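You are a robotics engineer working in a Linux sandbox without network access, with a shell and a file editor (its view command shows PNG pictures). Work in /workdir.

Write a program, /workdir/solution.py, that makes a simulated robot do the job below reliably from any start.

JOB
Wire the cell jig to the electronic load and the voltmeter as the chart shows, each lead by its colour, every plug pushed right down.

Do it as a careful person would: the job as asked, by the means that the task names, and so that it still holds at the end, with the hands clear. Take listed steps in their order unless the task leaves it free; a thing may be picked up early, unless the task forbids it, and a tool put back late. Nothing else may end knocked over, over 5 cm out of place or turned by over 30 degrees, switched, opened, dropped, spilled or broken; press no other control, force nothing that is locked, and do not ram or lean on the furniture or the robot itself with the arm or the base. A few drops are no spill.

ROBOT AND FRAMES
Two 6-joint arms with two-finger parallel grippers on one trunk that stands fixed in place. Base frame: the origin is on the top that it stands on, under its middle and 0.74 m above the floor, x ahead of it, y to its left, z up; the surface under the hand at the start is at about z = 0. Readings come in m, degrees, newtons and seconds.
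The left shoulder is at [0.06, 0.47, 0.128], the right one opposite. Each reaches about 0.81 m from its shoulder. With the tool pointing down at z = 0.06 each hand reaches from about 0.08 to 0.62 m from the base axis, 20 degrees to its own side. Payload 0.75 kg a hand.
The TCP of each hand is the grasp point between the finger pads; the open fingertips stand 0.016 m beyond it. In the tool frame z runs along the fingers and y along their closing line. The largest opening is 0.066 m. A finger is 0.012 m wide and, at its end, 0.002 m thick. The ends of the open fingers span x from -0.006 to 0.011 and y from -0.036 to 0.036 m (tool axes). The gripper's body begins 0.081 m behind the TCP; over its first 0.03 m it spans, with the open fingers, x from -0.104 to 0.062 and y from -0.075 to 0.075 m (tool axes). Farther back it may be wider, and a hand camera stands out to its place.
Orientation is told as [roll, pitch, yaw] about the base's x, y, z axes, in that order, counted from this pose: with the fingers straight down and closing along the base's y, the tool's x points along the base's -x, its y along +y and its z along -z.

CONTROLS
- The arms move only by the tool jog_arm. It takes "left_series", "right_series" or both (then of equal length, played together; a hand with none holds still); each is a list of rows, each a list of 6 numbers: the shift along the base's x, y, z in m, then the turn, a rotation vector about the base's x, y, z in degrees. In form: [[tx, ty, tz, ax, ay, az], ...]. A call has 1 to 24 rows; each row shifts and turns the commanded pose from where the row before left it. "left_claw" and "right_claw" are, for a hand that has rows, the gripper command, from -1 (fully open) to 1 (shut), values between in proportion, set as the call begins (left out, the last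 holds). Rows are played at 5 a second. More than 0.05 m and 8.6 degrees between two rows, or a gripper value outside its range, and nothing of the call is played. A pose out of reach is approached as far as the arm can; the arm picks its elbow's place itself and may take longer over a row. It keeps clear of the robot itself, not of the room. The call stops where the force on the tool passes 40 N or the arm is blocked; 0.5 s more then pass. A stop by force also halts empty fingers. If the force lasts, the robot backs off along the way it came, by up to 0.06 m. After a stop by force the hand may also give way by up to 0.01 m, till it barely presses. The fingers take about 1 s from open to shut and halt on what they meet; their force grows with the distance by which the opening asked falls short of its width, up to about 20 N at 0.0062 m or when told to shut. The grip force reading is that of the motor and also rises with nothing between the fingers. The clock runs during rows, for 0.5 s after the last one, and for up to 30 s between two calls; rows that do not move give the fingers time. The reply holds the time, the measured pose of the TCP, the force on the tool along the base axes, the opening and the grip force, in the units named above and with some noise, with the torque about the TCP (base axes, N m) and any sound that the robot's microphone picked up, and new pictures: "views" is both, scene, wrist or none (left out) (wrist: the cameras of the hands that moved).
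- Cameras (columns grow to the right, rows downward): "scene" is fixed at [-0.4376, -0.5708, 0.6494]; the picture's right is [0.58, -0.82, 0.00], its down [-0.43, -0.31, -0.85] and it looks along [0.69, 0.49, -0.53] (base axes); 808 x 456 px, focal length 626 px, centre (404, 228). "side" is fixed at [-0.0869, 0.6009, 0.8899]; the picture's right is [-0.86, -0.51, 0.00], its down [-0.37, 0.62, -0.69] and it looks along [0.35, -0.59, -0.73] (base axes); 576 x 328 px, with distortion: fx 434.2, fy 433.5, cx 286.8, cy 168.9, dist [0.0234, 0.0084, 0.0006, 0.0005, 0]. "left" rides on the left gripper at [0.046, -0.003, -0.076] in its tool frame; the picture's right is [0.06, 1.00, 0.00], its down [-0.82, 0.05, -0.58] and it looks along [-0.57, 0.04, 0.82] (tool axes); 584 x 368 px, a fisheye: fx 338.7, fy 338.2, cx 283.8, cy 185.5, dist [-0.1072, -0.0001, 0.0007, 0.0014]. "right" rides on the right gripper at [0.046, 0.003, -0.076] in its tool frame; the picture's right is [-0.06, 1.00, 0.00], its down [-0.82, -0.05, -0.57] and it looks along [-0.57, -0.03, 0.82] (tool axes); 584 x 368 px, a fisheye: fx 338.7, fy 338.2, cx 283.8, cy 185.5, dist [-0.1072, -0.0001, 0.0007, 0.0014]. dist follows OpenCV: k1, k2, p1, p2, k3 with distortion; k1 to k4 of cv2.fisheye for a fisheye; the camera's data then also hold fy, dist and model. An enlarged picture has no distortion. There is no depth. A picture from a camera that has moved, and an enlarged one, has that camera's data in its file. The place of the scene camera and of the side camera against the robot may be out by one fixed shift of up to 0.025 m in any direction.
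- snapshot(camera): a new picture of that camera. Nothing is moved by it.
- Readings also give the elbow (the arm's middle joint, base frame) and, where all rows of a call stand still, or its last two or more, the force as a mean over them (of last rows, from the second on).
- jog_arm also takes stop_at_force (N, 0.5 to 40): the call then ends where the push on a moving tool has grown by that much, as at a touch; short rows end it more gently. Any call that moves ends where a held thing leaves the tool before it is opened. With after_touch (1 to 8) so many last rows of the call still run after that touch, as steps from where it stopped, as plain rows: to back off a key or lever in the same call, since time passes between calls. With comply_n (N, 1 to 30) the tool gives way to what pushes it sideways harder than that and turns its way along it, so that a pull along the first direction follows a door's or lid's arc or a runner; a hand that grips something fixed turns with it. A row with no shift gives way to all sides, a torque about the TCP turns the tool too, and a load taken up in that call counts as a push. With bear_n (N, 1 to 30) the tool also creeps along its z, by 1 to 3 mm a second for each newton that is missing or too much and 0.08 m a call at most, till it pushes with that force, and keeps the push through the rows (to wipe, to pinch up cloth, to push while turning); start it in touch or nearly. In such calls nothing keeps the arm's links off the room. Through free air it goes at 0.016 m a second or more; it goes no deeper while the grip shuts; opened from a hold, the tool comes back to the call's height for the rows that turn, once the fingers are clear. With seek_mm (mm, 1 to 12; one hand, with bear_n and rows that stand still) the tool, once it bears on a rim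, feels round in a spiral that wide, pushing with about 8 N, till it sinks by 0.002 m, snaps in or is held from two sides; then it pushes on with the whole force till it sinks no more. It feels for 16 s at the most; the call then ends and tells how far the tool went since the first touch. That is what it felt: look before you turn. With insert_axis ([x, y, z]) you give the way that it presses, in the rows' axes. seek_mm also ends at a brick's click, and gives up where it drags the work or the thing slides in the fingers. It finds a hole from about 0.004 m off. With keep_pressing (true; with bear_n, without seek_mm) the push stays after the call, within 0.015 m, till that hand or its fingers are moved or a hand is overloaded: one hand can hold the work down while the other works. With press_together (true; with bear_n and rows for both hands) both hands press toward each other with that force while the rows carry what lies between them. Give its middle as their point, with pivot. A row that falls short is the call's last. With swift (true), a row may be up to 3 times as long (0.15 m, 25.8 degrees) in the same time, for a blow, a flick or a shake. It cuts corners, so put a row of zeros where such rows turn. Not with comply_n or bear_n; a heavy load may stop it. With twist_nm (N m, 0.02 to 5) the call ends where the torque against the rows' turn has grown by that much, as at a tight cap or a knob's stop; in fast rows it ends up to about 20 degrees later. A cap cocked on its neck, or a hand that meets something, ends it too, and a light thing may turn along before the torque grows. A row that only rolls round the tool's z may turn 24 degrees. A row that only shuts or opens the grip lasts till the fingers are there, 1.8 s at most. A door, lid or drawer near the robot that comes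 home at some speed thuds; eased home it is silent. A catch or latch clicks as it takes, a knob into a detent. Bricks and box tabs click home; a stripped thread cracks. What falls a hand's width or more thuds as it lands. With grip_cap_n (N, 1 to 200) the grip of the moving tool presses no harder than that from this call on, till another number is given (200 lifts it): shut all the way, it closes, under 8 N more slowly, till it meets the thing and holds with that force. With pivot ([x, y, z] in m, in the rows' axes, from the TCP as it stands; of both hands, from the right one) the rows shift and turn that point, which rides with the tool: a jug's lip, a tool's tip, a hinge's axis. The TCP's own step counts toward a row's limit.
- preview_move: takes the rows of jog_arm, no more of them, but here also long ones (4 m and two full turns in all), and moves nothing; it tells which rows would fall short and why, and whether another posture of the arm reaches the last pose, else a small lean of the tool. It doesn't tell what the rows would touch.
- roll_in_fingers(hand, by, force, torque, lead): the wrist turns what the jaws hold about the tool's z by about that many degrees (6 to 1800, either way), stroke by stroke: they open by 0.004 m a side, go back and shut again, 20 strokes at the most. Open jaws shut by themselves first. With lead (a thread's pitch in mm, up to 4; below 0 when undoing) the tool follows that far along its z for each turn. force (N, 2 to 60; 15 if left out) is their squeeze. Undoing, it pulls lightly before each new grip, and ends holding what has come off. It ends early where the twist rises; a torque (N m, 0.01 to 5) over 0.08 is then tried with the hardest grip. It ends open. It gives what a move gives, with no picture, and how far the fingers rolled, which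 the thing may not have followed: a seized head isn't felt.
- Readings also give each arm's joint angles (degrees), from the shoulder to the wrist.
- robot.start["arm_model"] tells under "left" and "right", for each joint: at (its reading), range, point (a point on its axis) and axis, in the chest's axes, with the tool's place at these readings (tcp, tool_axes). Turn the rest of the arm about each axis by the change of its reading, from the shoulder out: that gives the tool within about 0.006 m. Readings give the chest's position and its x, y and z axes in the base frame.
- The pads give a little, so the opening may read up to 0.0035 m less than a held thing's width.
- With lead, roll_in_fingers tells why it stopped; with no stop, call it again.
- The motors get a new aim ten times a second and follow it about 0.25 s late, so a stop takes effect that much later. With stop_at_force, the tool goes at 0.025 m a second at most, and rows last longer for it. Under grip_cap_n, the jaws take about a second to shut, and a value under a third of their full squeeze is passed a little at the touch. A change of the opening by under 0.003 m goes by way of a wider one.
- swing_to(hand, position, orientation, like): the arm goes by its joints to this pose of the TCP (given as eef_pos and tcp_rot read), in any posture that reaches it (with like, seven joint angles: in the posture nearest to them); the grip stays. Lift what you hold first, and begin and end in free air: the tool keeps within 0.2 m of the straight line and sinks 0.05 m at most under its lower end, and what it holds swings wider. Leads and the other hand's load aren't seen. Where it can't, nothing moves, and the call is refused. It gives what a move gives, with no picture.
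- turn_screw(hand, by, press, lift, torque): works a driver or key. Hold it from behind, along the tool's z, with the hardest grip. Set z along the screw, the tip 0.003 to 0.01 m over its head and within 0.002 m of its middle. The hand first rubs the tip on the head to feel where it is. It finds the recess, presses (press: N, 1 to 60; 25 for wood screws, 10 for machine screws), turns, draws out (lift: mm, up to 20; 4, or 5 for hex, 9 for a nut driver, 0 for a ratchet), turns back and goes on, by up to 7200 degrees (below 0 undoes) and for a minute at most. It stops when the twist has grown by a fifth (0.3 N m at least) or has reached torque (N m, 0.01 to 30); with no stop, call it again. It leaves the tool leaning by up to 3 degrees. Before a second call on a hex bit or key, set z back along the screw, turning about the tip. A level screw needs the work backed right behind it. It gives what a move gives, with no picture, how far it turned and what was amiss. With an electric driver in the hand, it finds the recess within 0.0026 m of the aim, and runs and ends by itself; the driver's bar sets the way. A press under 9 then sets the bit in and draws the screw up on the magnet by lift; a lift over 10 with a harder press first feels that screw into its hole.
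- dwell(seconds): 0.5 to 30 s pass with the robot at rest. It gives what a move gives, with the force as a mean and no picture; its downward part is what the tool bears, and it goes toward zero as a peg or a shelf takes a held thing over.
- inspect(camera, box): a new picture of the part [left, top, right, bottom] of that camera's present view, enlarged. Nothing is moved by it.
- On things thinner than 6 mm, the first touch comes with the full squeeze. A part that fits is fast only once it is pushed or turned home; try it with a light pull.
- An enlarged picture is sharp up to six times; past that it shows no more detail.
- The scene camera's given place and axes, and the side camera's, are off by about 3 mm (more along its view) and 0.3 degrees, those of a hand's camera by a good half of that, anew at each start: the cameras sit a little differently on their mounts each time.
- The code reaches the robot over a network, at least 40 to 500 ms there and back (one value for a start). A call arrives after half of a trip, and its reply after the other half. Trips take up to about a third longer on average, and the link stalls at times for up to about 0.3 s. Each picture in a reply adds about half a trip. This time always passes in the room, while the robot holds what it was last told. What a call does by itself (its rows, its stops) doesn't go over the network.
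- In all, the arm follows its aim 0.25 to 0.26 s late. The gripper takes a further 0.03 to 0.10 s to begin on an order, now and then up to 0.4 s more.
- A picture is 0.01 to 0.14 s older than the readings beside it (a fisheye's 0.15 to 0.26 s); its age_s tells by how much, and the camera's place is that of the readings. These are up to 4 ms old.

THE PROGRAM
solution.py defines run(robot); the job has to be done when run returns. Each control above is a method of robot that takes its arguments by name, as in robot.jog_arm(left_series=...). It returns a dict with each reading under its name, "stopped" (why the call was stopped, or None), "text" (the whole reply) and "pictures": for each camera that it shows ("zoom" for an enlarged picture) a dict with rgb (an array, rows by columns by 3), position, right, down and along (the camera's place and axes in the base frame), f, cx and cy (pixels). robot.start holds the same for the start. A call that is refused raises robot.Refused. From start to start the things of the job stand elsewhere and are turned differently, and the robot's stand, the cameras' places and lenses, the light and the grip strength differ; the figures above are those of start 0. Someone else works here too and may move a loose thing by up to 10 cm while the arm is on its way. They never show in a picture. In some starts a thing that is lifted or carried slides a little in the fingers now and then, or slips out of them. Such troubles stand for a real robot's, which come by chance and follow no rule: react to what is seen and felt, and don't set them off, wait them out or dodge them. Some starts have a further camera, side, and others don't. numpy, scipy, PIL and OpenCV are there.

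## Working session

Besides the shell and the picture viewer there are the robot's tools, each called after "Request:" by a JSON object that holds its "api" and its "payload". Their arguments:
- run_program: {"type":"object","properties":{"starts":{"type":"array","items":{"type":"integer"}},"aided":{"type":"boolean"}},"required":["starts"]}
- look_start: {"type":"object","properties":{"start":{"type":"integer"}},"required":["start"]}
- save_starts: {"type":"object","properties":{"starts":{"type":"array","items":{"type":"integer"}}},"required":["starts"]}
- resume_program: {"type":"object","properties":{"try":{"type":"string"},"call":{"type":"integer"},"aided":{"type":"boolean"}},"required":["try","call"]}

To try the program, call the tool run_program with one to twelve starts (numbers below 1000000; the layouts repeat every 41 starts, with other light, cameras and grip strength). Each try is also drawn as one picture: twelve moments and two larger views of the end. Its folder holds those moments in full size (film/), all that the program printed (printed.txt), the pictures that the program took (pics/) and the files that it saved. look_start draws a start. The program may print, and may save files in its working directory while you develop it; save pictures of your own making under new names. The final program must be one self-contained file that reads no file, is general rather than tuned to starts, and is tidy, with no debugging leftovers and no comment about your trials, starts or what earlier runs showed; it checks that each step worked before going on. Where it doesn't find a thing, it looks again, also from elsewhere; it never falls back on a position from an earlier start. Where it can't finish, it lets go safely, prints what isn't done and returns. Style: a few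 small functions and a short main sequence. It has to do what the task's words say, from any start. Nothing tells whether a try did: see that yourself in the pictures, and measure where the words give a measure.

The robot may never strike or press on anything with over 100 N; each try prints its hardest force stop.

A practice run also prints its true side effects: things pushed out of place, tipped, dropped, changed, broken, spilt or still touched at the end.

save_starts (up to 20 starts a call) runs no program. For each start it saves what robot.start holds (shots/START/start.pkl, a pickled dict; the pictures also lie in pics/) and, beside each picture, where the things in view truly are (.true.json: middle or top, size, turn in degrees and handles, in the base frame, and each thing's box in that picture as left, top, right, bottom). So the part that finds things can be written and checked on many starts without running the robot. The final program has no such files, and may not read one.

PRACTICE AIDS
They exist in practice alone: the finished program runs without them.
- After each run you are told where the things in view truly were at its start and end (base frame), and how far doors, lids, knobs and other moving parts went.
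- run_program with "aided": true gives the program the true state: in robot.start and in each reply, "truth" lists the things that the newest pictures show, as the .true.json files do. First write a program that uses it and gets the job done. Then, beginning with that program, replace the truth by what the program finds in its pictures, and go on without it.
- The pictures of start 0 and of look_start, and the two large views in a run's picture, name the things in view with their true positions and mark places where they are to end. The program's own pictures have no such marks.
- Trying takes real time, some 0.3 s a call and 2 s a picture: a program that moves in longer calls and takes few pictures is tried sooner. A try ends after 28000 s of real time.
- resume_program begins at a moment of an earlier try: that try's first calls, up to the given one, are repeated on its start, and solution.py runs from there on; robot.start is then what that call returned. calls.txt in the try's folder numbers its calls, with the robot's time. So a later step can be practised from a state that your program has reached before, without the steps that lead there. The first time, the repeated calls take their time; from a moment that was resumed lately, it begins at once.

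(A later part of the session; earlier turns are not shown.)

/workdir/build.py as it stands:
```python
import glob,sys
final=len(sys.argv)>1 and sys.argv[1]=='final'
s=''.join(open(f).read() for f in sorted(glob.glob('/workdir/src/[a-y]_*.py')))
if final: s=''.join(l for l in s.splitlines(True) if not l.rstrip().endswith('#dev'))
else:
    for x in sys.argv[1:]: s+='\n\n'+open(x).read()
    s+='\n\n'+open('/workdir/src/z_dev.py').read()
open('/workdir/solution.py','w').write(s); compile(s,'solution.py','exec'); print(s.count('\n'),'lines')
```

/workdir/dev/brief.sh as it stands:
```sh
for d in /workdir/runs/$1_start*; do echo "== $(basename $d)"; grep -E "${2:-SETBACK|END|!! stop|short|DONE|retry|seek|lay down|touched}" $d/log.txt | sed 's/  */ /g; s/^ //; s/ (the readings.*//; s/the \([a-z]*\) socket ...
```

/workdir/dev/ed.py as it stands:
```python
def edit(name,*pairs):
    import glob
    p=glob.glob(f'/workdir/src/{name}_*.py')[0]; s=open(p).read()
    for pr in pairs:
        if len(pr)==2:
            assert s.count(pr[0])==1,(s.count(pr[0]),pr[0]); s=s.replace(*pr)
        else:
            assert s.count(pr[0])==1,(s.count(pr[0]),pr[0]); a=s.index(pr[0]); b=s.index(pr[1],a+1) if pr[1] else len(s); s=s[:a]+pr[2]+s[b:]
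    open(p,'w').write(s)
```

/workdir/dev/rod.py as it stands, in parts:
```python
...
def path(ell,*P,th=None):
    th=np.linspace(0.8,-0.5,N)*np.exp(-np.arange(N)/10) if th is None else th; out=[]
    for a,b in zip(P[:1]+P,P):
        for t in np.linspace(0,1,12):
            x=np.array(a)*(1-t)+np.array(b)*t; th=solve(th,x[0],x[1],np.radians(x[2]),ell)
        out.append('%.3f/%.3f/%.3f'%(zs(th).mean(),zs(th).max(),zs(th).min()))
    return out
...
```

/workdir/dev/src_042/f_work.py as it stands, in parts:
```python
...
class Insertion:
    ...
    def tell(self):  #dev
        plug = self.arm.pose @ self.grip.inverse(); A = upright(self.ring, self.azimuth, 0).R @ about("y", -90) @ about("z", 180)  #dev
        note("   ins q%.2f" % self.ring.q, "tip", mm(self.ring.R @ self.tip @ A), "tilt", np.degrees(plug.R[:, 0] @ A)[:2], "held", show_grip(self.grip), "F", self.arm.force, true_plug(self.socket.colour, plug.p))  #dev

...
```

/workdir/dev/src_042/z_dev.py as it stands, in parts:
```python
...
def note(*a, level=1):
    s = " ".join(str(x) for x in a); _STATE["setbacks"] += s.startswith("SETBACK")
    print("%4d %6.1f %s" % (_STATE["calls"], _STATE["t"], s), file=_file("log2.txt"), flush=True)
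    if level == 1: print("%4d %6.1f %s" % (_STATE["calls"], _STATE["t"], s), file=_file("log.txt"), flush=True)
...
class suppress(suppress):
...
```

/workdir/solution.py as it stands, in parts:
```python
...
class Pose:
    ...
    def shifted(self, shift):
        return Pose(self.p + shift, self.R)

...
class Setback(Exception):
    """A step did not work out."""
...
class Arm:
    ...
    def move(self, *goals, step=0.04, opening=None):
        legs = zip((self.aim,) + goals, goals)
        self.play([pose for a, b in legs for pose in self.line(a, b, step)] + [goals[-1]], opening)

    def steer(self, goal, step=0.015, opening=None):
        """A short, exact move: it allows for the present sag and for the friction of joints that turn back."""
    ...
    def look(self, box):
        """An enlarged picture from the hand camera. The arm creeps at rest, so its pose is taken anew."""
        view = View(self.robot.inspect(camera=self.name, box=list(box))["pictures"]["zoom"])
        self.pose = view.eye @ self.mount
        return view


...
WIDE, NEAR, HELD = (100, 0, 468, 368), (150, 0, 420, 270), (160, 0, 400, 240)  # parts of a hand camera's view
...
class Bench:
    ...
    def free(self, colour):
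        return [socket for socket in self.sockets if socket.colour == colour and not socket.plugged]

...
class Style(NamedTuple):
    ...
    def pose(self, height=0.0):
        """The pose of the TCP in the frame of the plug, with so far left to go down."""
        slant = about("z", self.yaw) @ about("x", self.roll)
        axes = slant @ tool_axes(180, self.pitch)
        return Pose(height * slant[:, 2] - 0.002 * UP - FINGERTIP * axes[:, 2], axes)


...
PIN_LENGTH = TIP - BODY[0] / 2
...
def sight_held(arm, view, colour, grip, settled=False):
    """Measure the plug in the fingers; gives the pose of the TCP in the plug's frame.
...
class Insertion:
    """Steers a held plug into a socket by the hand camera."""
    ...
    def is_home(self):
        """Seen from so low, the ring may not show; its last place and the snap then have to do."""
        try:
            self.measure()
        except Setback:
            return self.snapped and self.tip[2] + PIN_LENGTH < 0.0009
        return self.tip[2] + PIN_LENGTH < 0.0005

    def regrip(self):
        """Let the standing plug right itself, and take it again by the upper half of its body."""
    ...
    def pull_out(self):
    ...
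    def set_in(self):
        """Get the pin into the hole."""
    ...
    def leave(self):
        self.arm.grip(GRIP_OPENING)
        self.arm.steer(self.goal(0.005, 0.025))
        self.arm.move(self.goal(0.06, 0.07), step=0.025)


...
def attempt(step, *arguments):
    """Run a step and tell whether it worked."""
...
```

View /workdir/dev/out/sheet.png

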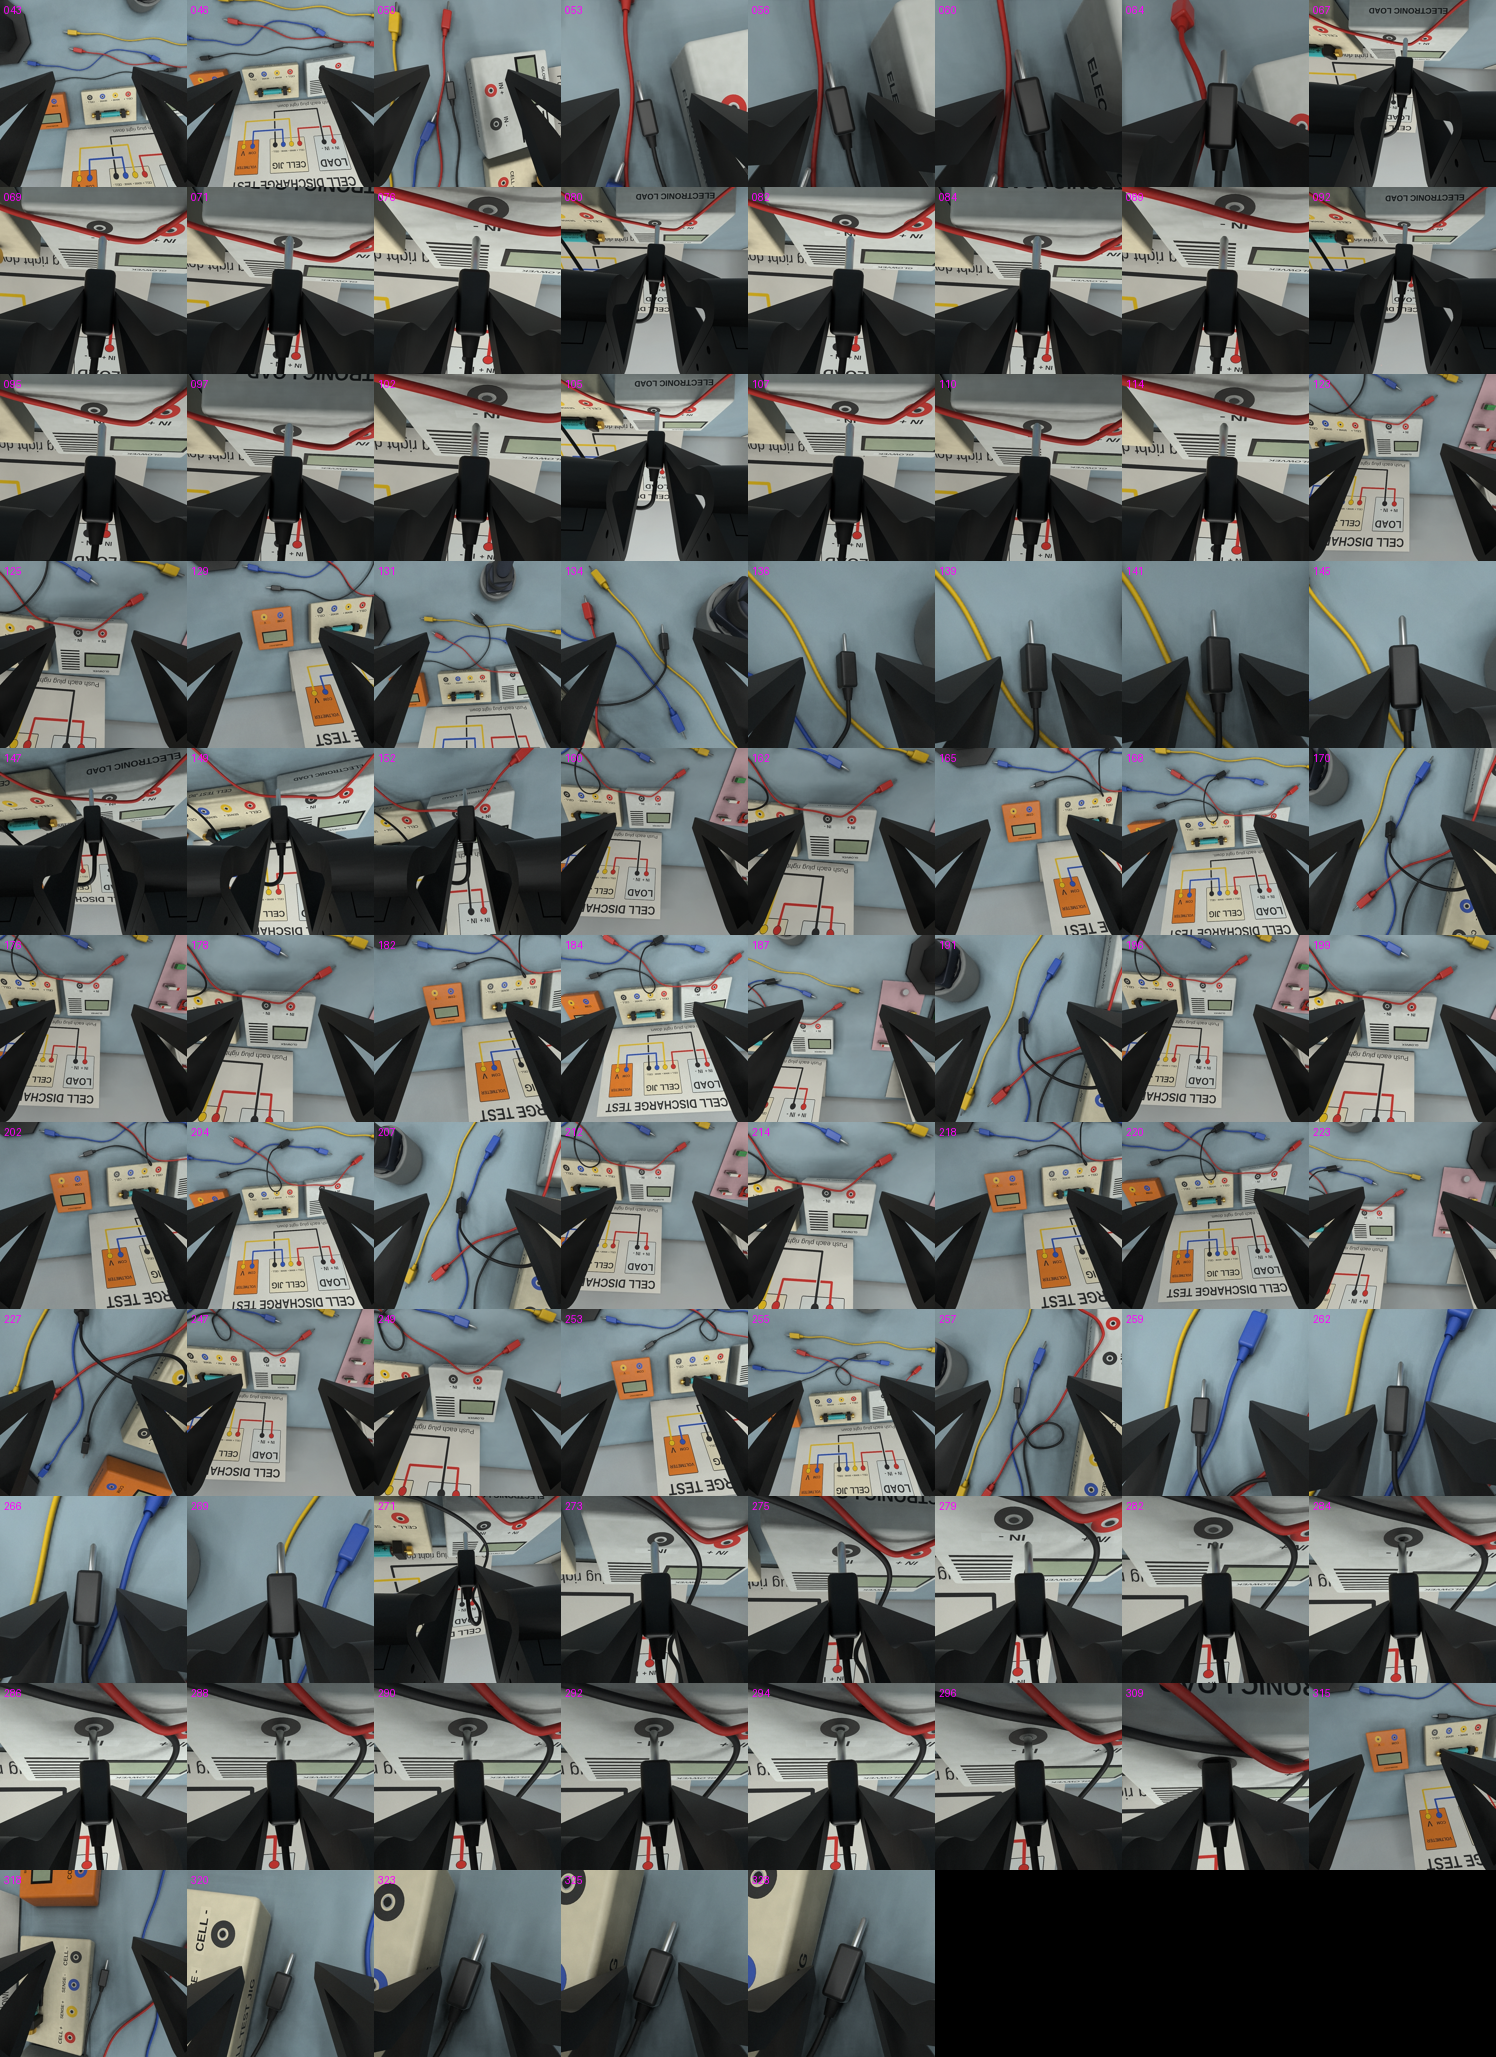

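```bash
cd /workdir && cat >> dev/y2.py <<'E'
print('---')
B=np.array([[r[5],r[6],r[7]] for r in first])
for lo,hi in ((-30,-8),(-8,-4),(-4,-2),(-2,0),(0,2),(2,4),(4,6),(6,10),(10,30)):
    m=(B[:,0]>=lo)&(B[:,0]<hi)
    if m.any(): print(lo,hi,m.sum(),'F',np.percentile(B[m,1],[0,25,50,75,100]).round(1),'rise',np.percentile(B[m,2],[50,100]).round(1))
E
python dev/y2.py | sed -n '/---/,$p'; sed -n '/    def push/,/    def leave/p' src/f_work.py
```

```text
---
-30 -8 20 F [-7.6 -6.4 -5.7 -5.  -1.1] rise [1.6 7.6]
-8 -4 10 F [-7.9 -5.9 -4.   0.6  2.9] rise [0.4 3.5]
-4 -2 26 F [-8.6 -0.6  1.   2.4  6.5] rise [0.4 1.1]
-2 0 43 F [-8.2  0.6  2.2  2.8  5.1] rise [0.3 1.7]
0 2 65 F [-8.   0.8  2.3  3.4  5.5] rise [0.2 1.5]
2 4 112 F [-7.5  1.2  2.9  4.6 11.9] rise [0.3 1.3]
4 6 105 F [-2.8  1.2  3.   4.4  8.5] rise [0.3 1.2]
6 10 111 F [-2.6  1.6  2.8  4.4 18. ] rise [0.3 1.3]
10 30 20 F [-3.   1.5  3.   4.1  5.1] rise [0.3 1. ]
    def push(self):
        """Push until the plug has snapped in and will go no farther, then take the push off."""
        arm, start, down = self.arm, self.arm.pose, -self.ring.R[:, 2]
        enough = HARDEST_PUSH if self.snapped else 20
        for _ in range(16):
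            spare, way = HARDEST_PUSH - np.linalg.norm(arm.force), arm.pose.p - start.p
            if spare < 2 or self.snapped and arm.force[2] > enough or np.linalg.norm(np.cross(way, down)) > 0.004:
                break
            arm.steer(start.shifted((way @ down + min(0.004, spare / STIFFNESS)) * down), step=0.0025)
            self.snapped |= "snap" in arm.heard
        note("  pushed", arm.force, self.snapped)  #dev
        arm.move(Pose(arm.pose.p - self.trail, arm.aim.R), step=0.008)

    def is_home(self):
        """Seen from so low, the ring may not show; its last place and the snap then have to do."""
        try:
            self.measure()
        except Setback:
            return self.snapped and self.tip[2] + PIN_LENGTH < 0.0009
        return self.tip[2] + PIN_LENGTH < 0.0005

    def regrip(self):
        """Let the standing plug right itself, and take it again by the upper half of its body."""
        plug = upright(self.ring, self.azimuth, self.tip[2])
        note("  retry: regrip")  #dev
        self.arm.grip(GRIP_OPENING)
        hold = self.grip.shifted([-0.003, 0, -0.002] - self.grip.to_base(FINGERTIP * UP))
        for _ in range(3):
            self.arm.steer(plug @ hold, step=0.004)
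        self.arm.grip(0)
        self.grip = plug.inverse() @ self.arm.pose

    def pull_out(self):
        arm, start, up = self.arm, self.arm.pose, self.ring.R[:, 2]
        for _ in range(20):
            way = (arm.pose.p - start.p) @ up
            if way > PIN_LENGTH + 0.005 or arm.force[2] < -25:
                break
            with suppress(Setback):
                arm.steer(start.shifted((way + 0.008) * up), step=0.004)
        self.grip = sight_held(arm, arm.look(HELD), self.socket.colour, self.grip)
        self.snapped = False
        note("  retry: pulled out"); self.tell()  #dev

    def set_in(self):
        """Get the pin into the hole."""
        for _ in range(4):
            self.find_ring()
            with suppress(Setback):
                self.line_up()
                self.enter()
            if self.entered:
                return
            self.arm.move(self.arm.aim.shifted(0.025 * UP))
        raise Setback(f"the pin did not get into {self.socket}")

    def seat(self):
        """Push the plug right down. If it will not go, a cable may be caught under it, so it comes out again."""
        for _ in range(2):
            with suppress(Setback):
                self.push()
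                if self.is_home():
                    return
            self.regrip()
        self.socket.jams += 1
        if self.socket.jams <= 3:
            self.pull_out()
        raise Setback(f"the plug did not go home in {self.socket}")

    def leave(self):
```

```bash
cd /workdir && python - <<'E'
import sys; sys.path.insert(0,'dev')
from ed import edit
edit('f',
("""    def push(self):
        \"\"\"Push until the plug has snapped in and will go no farther, then take the push off.\"\"\"
""","""    def ease(self):
        \"\"\"Take the force off the plug, with the aim never so high that it would lift the box.\"\"\"
        trail = np.r_[self.trail[:2], max(self.trail[2], -0.003)]
        self.arm.move(Pose(self.arm.pose.p - trail, self.arm.aim.R), step=0.008)

    def push(self):
        \"\"\"Push until the plug has snapped in and will go no farther.\"\"\"
"""),
("""        arm.move(Pose(arm.pose.p - self.trail, arm.aim.R), step=0.008)
""","""        self.ease()
"""),
("    def pull_out(self):","    def set_in(self):",'''    def pull_out(self):
        """Draw the plug out, unless it holds so fast that the box comes along."""
        arm, start, up = self.arm, self.arm.pose, self.ring.R[:, 2]
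        for _ in range(12):
            way = (arm.pose.p - start.p) @ up
            if way > (0.008 if self.snapped else PIN_LENGTH + 0.005) or arm.force[2] < -25:
                break
            with suppress(Setback):
                arm.steer(start.shifted((way + 0.008) * up), step=0.004)
            self.snapped &= "pop" not in arm.heard
        self.ease()
        self.grip = sight_held(arm, arm.look(HELD), self.socket.colour, self.grip)
        note("  retry: pulled out", self.snapped); self.tell()  #dev

'''),
("    def seat(self):","    def leave(self):",'''    def push_home(self):
        """Push the plug right down, with a fresh grip if need be; tells whether that worked."""
        for _ in range(2):
            with suppress(Setback):
                self.push()
                if self.is_home():
                    return True
            self.regrip()
        return False

    def seat(self):
        """A plug that does not go home may have a cable caught under it, so it comes out again if it will."""
        if self.push_home():
            return
        self.socket.jams += 1
        if self.socket.jams <= 3:
            self.pull_out()
        if not (self.entered and self.push_home()):
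            raise Setback(f"the plug did not go home in {self.socket}")

'''))
E
python build.py && cat >> solution.py <<'E'

_home = Insertion.is_home
_asked = Counter()
def _is_home(self):
    real = _home(self); _asked[self.socket] += 1
    note("  retry: is_home", real, _asked[self.socket])
    return real and _asked[self.socket] > 2
Insertion.is_home = _is_home
def connect(bench, colour):
    for _ in range(3):
        if colour == "blue" and len(bench.free(colour)) == 2:
            attempt(plug_in, bench, colour)
def working_order(bench): return ["blue"]
E
python -c "import solution"
```

```text
1398 lines
```

Request:
{"api": "run_program", "payload": {"starts": [7187,2051,5146,3100,5153], "aided": true}}

```text
start 7187: the program ran to its end; ended at 211 s after 146 calls; force stops 1, the hardest at 40 N; side effects: none; picture: runs/044_start7187/film.png
truly, at the start (base frame, m): red test lead middle [0.209, -0.169, 0.003]; red banana plug middle [0.209, 0.054, 0.007], turned -97.0 degrees; red banana plug middle [0.209, -0.393, 0.007], turned -98.0 degrees; black test lead middle [0.275, -0.119, 0.003]; black banana plug middle [0.276, 0.104, 0.007], turned -97.0 degrees; black banana plug middle [0.275, -0.343, 0.007], turned -98.0 degrees; yellow test lead middle [0.154, -0.088, 0.003]; yellow banana plug middle [0.147, 0.136, 0.007], turned -96.0 degrees; yellow banana plug middle [0.161, -0.311, 0.007], turned -97.0 degrees; blue test lead middle [0.243, -0.086, 0.003]; blue banana plug middle [0.245, 0.137, 0.007], turned -98.0 degrees; blue banana plug middle [0.242, -0.31, 0.007], turned -99.0 degrees; electronic load middle [0.388, 0.07, 0.023], turned -96.0 degrees; cell test jig middle [0.392, -0.125, 0.029], turned -90.0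 degrees; bench voltmeter middle [0.373, -0.345, 0.02], turned -89.0 degrees; wiring chart middle [0.574, -0.125, 0.133], turned -90.0 degrees
truly, at the end (base frame, m): red test lead middle [0.209, -0.169, 0.003]; red banana plug middle [0.209, 0.054, 0.007], turned -97.0 degrees; red banana plug middle [0.209, -0.393, 0.007], turned -98.0 degrees; black test lead middle [0.275, -0.119, 0.003]; black banana plug middle [0.273, 0.104, 0.007], turned -94.0 degrees; black banana plug middle [0.275, -0.343, 0.007], turned -102.0 degrees; yellow test lead middle [0.154, -0.088, 0.003]; yellow banana plug middle [0.147, 0.136, 0.007], turned -96.0 degrees; yellow banana plug middle [0.161, -0.311, 0.007], turned -97.0 degrees; blue test lead middle [0.35, -0.236, 0.056]; blue banana plug middle [0.353, -0.15, 0.046], turned 158.0 degrees; blue banana plug middle [0.23, -0.347, 0.007], turned 132.0 degrees; green terminal plug middle [0.275, 0.333, 0.019], turned -90.0 degrees; silver knob middle [0.21, 0.373, 0.014], turned 90.0 degrees; cell sensing card middle [0.333, 0.333, 0.026], turned -90.0 degrees; yellow blade fuse middle [0.275, 0.413, 0.018], turned -90.0 degrees
Not done: the red socket of the load has no plug pushed right down.
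Not done: the black socket of the load has no plug pushed right down.
Not done: the red socket of the jig has no plug pushed right down.
Not done: the yellow socket of the jig has no plug pushed right down.
Not done: the black socket of the jig has no plug pushed right down.
Not done: the blue socket of the voltmeter has no plug pushed right down.
Not done: the yellow socket of the voltmeter has no plug pushed right down.

start 2051: the program ran to its end; ended at 172 s after 119 calls; force stops 1, the hardest at 40 N; side effects: none; picture: runs/044_start2051/film.png
truly, at the start (base frame, m): red test lead middle [0.257, -0.024, 0.003]; red banana plug middle [0.254, 0.2, 0.007], turned -97.0 degrees; red banana plug middle [0.26, -0.247, 0.007], turned -98.0 degrees; black test lead middle [0.306, -0.119, 0.003]; black banana plug middle [0.322, 0.099, 0.011], turned -133.0 degrees; black banana plug middle [0.314, -0.34, 0.007], turned 161.0 degrees; yellow test lead middle [0.181, -0.034, 0.003]; yellow banana plug middle [0.203, 0.188, 0.007], turned -103.0 degrees; yellow banana plug middle [0.159, -0.257, 0.007], turned -104.0 degrees; blue test lead middle [0.318, -0.042, 0.004]; blue banana plug middle [0.317, 0.181, 0.007], turned -89.0 degrees; blue banana plug middle [0.327, -0.264, 0.007], turned 115.0 degrees; electronic load middle [0.44, 0.2, 0.023], turned -95.0 degrees; cell test jig middle [0.442, -0.025, 0.029], turned -90.0 degrees; bench voltmeter middle [0.428, -0.233, 0.02], turned -88.0 degrees; wiring chart middle [0.631, -0.007, 0.133], turned -90.0 degrees
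truly, at the end (base frame, m): red test lead middle [0.257, -0.024, 0.003]; red banana plug middle [0.254, 0.2, 0.007], turned -97.0 degrees; red banana plug middle [0.26, -0.247, 0.007], turned -98.0 degrees; black test lead middle [0.328, -0.12, 0.004]; black banana plug middle [0.34, 0.1, 0.007], turned -134.0 degrees; black banana plug middle [0.314, -0.341, 0.007], turned -28.0 degrees; yellow test lead middle [0.181, -0.034, 0.003]; yellow banana plug middle [0.203, 0.188, 0.007], turned -103.0 degrees; yellow banana plug middle [0.159, -0.257, 0.007], turned -104.0 degrees; blue test lead middle [0.367, -0.087, 0.035]; blue banana plug middle [0.4, -0.048, 0.046], turned -177.0 degrees; blue banana plug middle [0.34, -0.254, 0.007], turned -176.0 degrees; green terminal plug middle [0.325, 0.433, 0.019], turned -90.0 degrees; silver knob middle [0.26, 0.473, 0.014], turned 90.0 degrees; cell sensing card middle [0.383, 0.433, 0.026], turned -90.0 degrees; yellow blade fuse middle [0.325, 0.513, 0.018], turned -90.0 degrees
Not done: the red socket of the load has no plug pushed right down.
Not done: the black socket of the load has no plug pushed right down.
Not done: the red socket of the jig has no plug pushed right down.
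Not done: the yellow socket of the jig has no plug pushed right down.
Not done: the black socket of the jig has no plug pushed right down.
Not done: the blue socket of the voltmeter has no plug pushed right down.
Not done: the yellow socket of the voltmeter has no plug pushed right down.

start 5146: the program ran to its end; ended at 204 s after 140 calls; force stops 2, the hardest at 40 N; side effects: none; picture: runs/044_start5146/film.png
truly, at the start (base frame, m): red test lead middle [0.255, -0.06, 0.003]; red banana plug middle [0.255, 0.164, 0.007], turned -104.0 degrees; red banana plug middle [0.255, -0.283, 0.007], turned -105.0 degrees; black test lead middle [0.337, -0.107, 0.003]; black banana plug middle [0.329, 0.116, 0.007], turned -95.0 degrees; black banana plug middle [0.345, -0.33, 0.007], turned -96.0 degrees; yellow test lead middle [0.217, -0.157, 0.003]; yellow banana plug middle [0.208, 0.066, 0.007], turned -95.0 degrees; yellow banana plug middle [0.226, -0.381, 0.007], turned -96.0 degrees; blue test lead middle [0.293, -0.001, 0.003]; blue banana plug middle [0.299, 0.222, 0.007], turned -99.0 degrees; blue banana plug middle [0.287, -0.225, 0.007], turned -100.0 degrees; electronic load middle [0.439, 0.126, 0.023], turned -84.0 degrees; bench voltmeter middle [0.44, -0.279, 0.02], turned -88.0 degrees; cell test jig middle [0.442, -0.075, 0.029], turned -90.0 degrees; cell sensing card middle [0.383, 0.383, 0.026], turned -90.0 degrees
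truly, at the end (base frame, m): red test lead middle [0.255, -0.06, 0.003]; red banana plug middle [0.255, 0.164, 0.007], turned -104.0 degrees; red banana plug middle [0.255, -0.283, 0.007], turned -30.0 degrees; black test lead middle [0.337, -0.107, 0.003]; black banana plug middle [0.329, 0.116, 0.007], turned -95.0 degrees; black banana plug middle [0.345, -0.33, 0.007], turned -100.0 degrees; yellow test lead middle [0.217, -0.157, 0.003]; yellow banana plug middle [0.208, 0.066, 0.007], turned -95.0 degrees; yellow banana plug middle [0.226, -0.381, 0.007], turned -96.0 degrees; blue test lead middle [0.393, -0.162, 0.054]; blue banana plug middle [0.397, -0.094, 0.046], turned 173.0 degrees; blue banana plug middle [0.273, -0.261, 0.007], turned 171.0 degrees; silver knob middle [0.26, 0.423, 0.014], turned 90.0 degrees; green terminal plug middle [0.325, 0.383, 0.019], turned -90.0 degrees; cell sensing card middle [0.383, 0.383, 0.026], turned -90.0 degrees; yellow blade fuse middle [0.325, 0.463, 0.018], turned -90.0 degrees
Not done: the red socket of the load has no plug pushed right down.
Not done: the black socket of the load has no plug pushed right down.
Not done: the red socket of the jig has no plug pushed right down.
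Not done: the yellow socket of the jig has no plug pushed right down.
Not done: the black socket of the jig has no plug pushed right down.
Not done: the blue socket of the voltmeter has no plug pushed right down.
Not done: the yellow socket of the voltmeter has no plug pushed right down.

start 3100: the program ran to its end; ended at 170 s after 116 calls; force stops 0; side effects: none; picture: runs/044_start3100/film.png
truly, at the start (base frame, m): red test lead middle [0.194, 0.15, 0.003]; red banana plug middle [0.249, 0.367, 0.007], turned -98.0 degrees; red banana plug middle [0.133, -0.065, 0.007], turned -105.0 degrees; black test lead middle [0.286, 0.061, 0.003]; black banana plug middle [0.28, 0.284, 0.007], turned -96.0 degrees; black banana plug middle [0.293, -0.163, 0.007], turned -97.0 degrees; yellow test lead middle [0.141, -0.018, 0.003]; yellow banana plug middle [0.135, 0.205, 0.007], turned -111.0 degrees; yellow banana plug middle [0.14, -0.241, 0.007], turned -110.0 degrees; blue test lead middle [0.206, 0.063, 0.003]; blue banana plug middle [0.22, 0.286, 0.007], turned -99.0 degrees; blue banana plug middle [0.192, -0.16, 0.007], turned -101.0 degrees; cell test jig middle [0.392, 0.075, 0.029], turned -90.0 degrees; bench voltmeter middle [0.386, -0.129, 0.02], turned -90.0 degrees; wiring chart middle [0.574, 0.079, 0.133], turned -91.0 degrees; electronic load middle [0.389, 0.29, 0.023], turned -88.0 degrees
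truly, at the end (base frame, m): red test lead middle [0.194, 0.15, 0.003]; red banana plug middle [0.248, 0.368, 0.007], turned 173.0 degrees; red banana plug middle [0.133, -0.065, 0.007], turned -90.0 degrees; black test lead middle [0.286, 0.061, 0.003]; black banana plug middle [0.28, 0.284, 0.007], turned -96.0 degrees; black banana plug middle [0.293, -0.163, 0.007], turned -97.0 degrees; yellow test lead middle [0.141, -0.018, 0.003]; yellow banana plug middle [0.135, 0.205, 0.007], turned -111.0 degrees; yellow banana plug middle [0.14, -0.241, 0.007], turned -110.0 degrees; blue test lead middle [0.323, -0.056, 0.066]; blue banana plug middle [0.346, 0.057, 0.046], turned -175.0 degrees; blue banana plug middle [0.178, -0.17, 0.007], turned -66.0 degrees; electronic load middle [0.389, 0.29, 0.023], turned -88.0 degrees; green terminal plug middle [0.275, 0.533, 0.019], turned -90.0 degrees; cell sensing card middle [0.333, 0.533, 0.026], turned -90.0 degrees; silver knob middle [0.21, 0.573, 0.014], turned 90.0 degrees
Not done: the red socket of the load has no plug pushed right down.
Not done: the black socket of the load has no plug pushed right down.
Not done: the red socket of the jig has no plug pushed right down.
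Not done: the yellow socket of the jig has no plug pushed right down.
Not done: the black socket of the jig has no plug pushed right down.
Not done: the blue socket of the voltmeter has no plug pushed right down.
Not done: the yellow socket of the voltmeter has no plug pushed right down.

start 5153: the program ran to its end; ended at 201 s after 144 calls; force stops 1, the hardest at 40 N; side effects: none; picture: runs/044_start5153/film.png
truly, at the start (base frame, m): red test lead middle [0.302, -0.112, 0.003]; red banana plug middle [0.295, 0.111, 0.007], turned -93.0 degrees; red banana plug middle [0.324, -0.334, 0.007], turned -83.0 degrees; black test lead middle [0.338, -0.005, 0.003]; black banana plug middle [0.342, 0.218, 0.007], turned -98.0 degrees; black banana plug middle [0.335, -0.229, 0.007], turned -99.0 degrees; yellow test lead middle [0.212, -0.019, 0.003]; yellow banana plug middle [0.226, 0.204, 0.007], turned -101.0 degrees; yellow banana plug middle [0.197, -0.242, 0.007], turned -102.0 degrees; blue test lead middle [0.264, -0.028, 0.003]; blue banana plug middle [0.27, 0.196, 0.007], turned -95.0 degrees; blue banana plug middle [0.257, -0.251, 0.007], turned -98.0 degrees; electronic load middle [0.441, 0.185, 0.023], turned -85.0 degrees; bench voltmeter middle [0.445, -0.218, 0.02], turned -94.0 degrees; cell test jig middle [0.442, -0.025, 0.029], turned -90.0 degrees; wiring chart middle [0.624, -0.025, 0.133], turned -90.0 degrees
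truly, at the end (base frame, m): red test lead middle [0.302, -0.112, 0.003]; red banana plug middle [0.295, 0.111, 0.007], turned -94.0 degrees; red banana plug middle [0.324, -0.334, 0.007], turned -84.0 degrees; black test lead middle [0.338, -0.005, 0.003]; black banana plug middle [0.342, 0.218, 0.007], turned -98.0 degrees; black banana plug middle [0.335, -0.229, 0.007], turned -131.0 degrees; yellow test lead middle [0.212, -0.019, 0.003]; yellow banana plug middle [0.226, 0.204, 0.007], turned -101.0 degrees; yellow banana plug middle [0.197, -0.242, 0.007], turned -102.0 degrees; blue test lead middle [0.389, -0.155, 0.071]; blue banana plug middle [0.403, -0.05, 0.046], turned 176.0 degrees; blue banana plug middle [0.239, -0.242, 0.007], turned -43.0 degrees; green terminal plug middle [0.325, 0.433, 0.019], turned -90.0 degrees; silver knob middle [0.26, 0.473, 0.014], turned 90.0 degrees; cell sensing card middle [0.383, 0.433, 0.026], turned -90.0 degrees; yellow blade fuse middle [0.325, 0.513, 0.018], turned -90.0 degrees
Not done: the red socket of the load has no plug pushed right down.
Not done: the black socket of the load has no plug pushed right down.
Not done: the red socket of the jig has no plug pushed right down.
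Not done: the yellow socket of the jig has no plug pushed right down.
Not done: the black socket of the jig has no plug pushed right down.
Not done: the blue socket of the voltmeter has no plug pushed right down.
Not done: the yellow socket of the voltmeter has no plug pushed right down.
```

```bash
cd /workdir && python build.py final; bash dev/brief.sh 044 "SETBACK|END|!! |DONE|retry|seek|lay down|pushed" 130
```

```text
1313 lines
== 044_start2051
56 mv l 3 [384.7 -53.1 59.7] trail [-1.2 -2.6 21.9] F [-5.3 6.2 17. ] w 13.0 q [-73 49 61 59 65 -98] !! None snap []
57 pushed [-10.1 21.4 20.1] True
59 retry: is_home True 1
59 retry: regrip
75 pushed [-11.8 23. 23.3] True
77 retry: is_home True 2
77 retry: regrip
89 mv l 3 [383.3 -50.6 60.5] trail [-5.9 4.9 -70.3] F [ 1. -1.8 -4.1] w 12.9 q [-73 49 62 59 65 -96] !! the force on the tool pass
89 retry: suppressed the left arm did not get where it was sent
96 retry: pulled out True
112 pushed [ 1. -1.9 26. ] True
114 retry: is_home True 3
114 DONE blue jig
119 END wall 305 cpu 9
== 044_start3100
61 mv l 3 [324.1 36.5 54.6] trail [-4.6 -1.0 10.6] F [-5.7 7.7 12.6] w 12.8 q [ -77 31 96 66 60 -116] !! None snap []
63 pushed [-7.9 12. 21.6] True
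65 retry: is_home True 1
65 retry: regrip
86 pushed [-8. 7.7 33.2] True
88 retry: is_home True 2
88 retry: regrip
99 retry: pulled out True
109 pushed [-13. 15.3 25.1] True
111 retry: is_home True 3
111 DONE blue jig
116 END wall 272 cpu 12
== 044_start5146
64 seek 10 snap sank ['[0.0003, 0.0001, -0.0065]']
81 pushed [-0.8 6.4 24.5] True
83 retry: is_home True 1
83 retry: regrip
96 pushed [-10.5 24.1 18.5] True
98 retry: is_home False 2
98 retry: regrip
106 mv l 4 [369.6 -115.9 70.5] trail [-4.0 -1.1 -38.6] F [ 0.8 -3. -1.4] w 12.9 q [ -77 57 54 78 62 -106] !! the force on the tool
106 retry: suppressed the left arm did not get where it was sent
115 mv l 4 [369.7 -115.3 72.0] trail [-1.9 3.8 -66.5] F [ 1.3 -0.8 -3. ] w 12.8 q [ -77 56 54 77 62 -105] !! the force on the tool
115 retry: suppressed the left arm did not get where it was sent
117 retry: pulled out True
133 pushed [-1.5 -1.9 30.7] True
135 retry: is_home True 3
135 DONE blue jig
140 END wall 316 cpu 13
== 044_start5153
80 mv l 4 [398.1 -25.7 46.7] trail [5.8 6.0 13.5] F [-4.2 9.8 13.7] w 13.0 q [ -69 44 71 57 57 -101] !! None snap []
85 pushed [-4.4 12.9 23. ] True
87 retry: is_home True 1
87 retry: regrip
100 pushed [-10.7 16.2 25.3] True
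102 retry: is_home True 2
102 retry: regrip
113 mv l 3 [396.4 -25.0 55.3] trail [-7.8 6.9 -58.6] F [ 0.6 -1.8 -3. ] w 13.0 q [ -69 43 71 56 58 -101] !! the force on the tool 
113 retry: suppressed the left arm did not get where it was sent
121 retry: pulled out True
137 pushed [ 6.7 -11.1 20. ] True
139 retry: is_home True 3
139 DONE blue jig
144 END wall 290 cpu 15
== 044_start7187
72 mv l 2 [335.3 -148.8 65.1] trail [-2.2 1.6 16.6] F [-4.9 17.5 10.1] w 12.9 q [-78 54 51 59 52 -79] !! None snap []
80 pushed [-3.6 11.3 22. ] True
82 retry: is_home True 1
82 retry: regrip
103 pushed [ 3.6 -15.1 15.8] True
105 retry: is_home True 2
105 retry: regrip
117 mv l 4 [339.0 -148.0 70.5] trail [-2.3 9.1 -68.2] F [ 0.7 -0.7 -2.9] w 12.9 q [-77 54 49 56 54 -76] !! the force on the tool p
117 retry: suppressed the left arm did not get where it was sent
123 retry: pulled out True
139 pushed [ -0.1 -10. 17. ] True
141 retry: is_home True 3
141 DONE blue jig
146 END wall 325 cpu 13
```

```bash
cd /workdir && python - <<'E'
import sys; sys.path.insert(0,'dev')
from ed import edit
edit('f',("PIN_LENGTH + 0.005) or arm.force[2] < -25:","PIN_LENGTH + 0.005) or np.linalg.norm(arm.force) > 28:"))
E
python build.py final && python -c "import solution" && diff dev/final_042.py solution.py; awk 'length>120' solution.py | wc -l; cp solution.py dev/final_045.py; md5sum solution.py
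```

```text
1313 lines
1139a1140,1144
>     def ease(self):
>         """Take the force off the plug, with the aim never so high that it would lift the box."""
>         trail = np.r_[self.trail[:2], max(self.trail[2], -0.003)]
>         self.arm.move(Pose(self.arm.pose.p - trail, self.arm.aim.R), step=0.008)
> 
1141c1146
<         """Push until the plug has snapped in and will go no farther, then take the push off."""
---
>         """Push until the plug has snapped in and will go no farther."""
1150c1155
<         arm.move(Pose(arm.pose.p - self.trail, arm.aim.R), step=0.008)
---
>         self.ease()
1170a1176
>         """Draw the plug out, unless it holds so fast that the box comes along."""
1172c1178
<         for _ in range(20):
---
>         for _ in range(12):
1174c1180
<             if way > PIN_LENGTH + 0.005 or arm.force[2] < -25:
---
>             if way > (0.008 if self.snapped else PIN_LENGTH + 0.005) or np.linalg.norm(arm.force) > 28:
1177a1184,1185
>             self.snapped &= "pop" not in arm.heard
>         self.ease()
1179d1186
<         self.snapped = False
1193,1194c1200,1201
<     def seat(self):
<         """Push the plug right down. If it will not go, a cable may be caught under it, so it comes out again."""
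---
>     def push_home(self):
>         """Push the plug right down, with a fresh grip if need be; tells whether that worked."""
1199c1206
<                     return
---
>                     return True
1200a1208,1213
>         return False
> 
>     def seat(self):
>         """A plug that does not go home may have a cable caught under it, so it comes out again if it will."""
>         if self.push_home():
>             return
1204c1217,1218
<         raise Setback(f"the plug did not go home in {self.socket}")
---
>         if not (self.entered and self.push_home()):
>             raise Setback(f"the plug did not go home in {self.socket}")
0
ebcabd69b9ace4513b49b860329c79a7  solution.py
```

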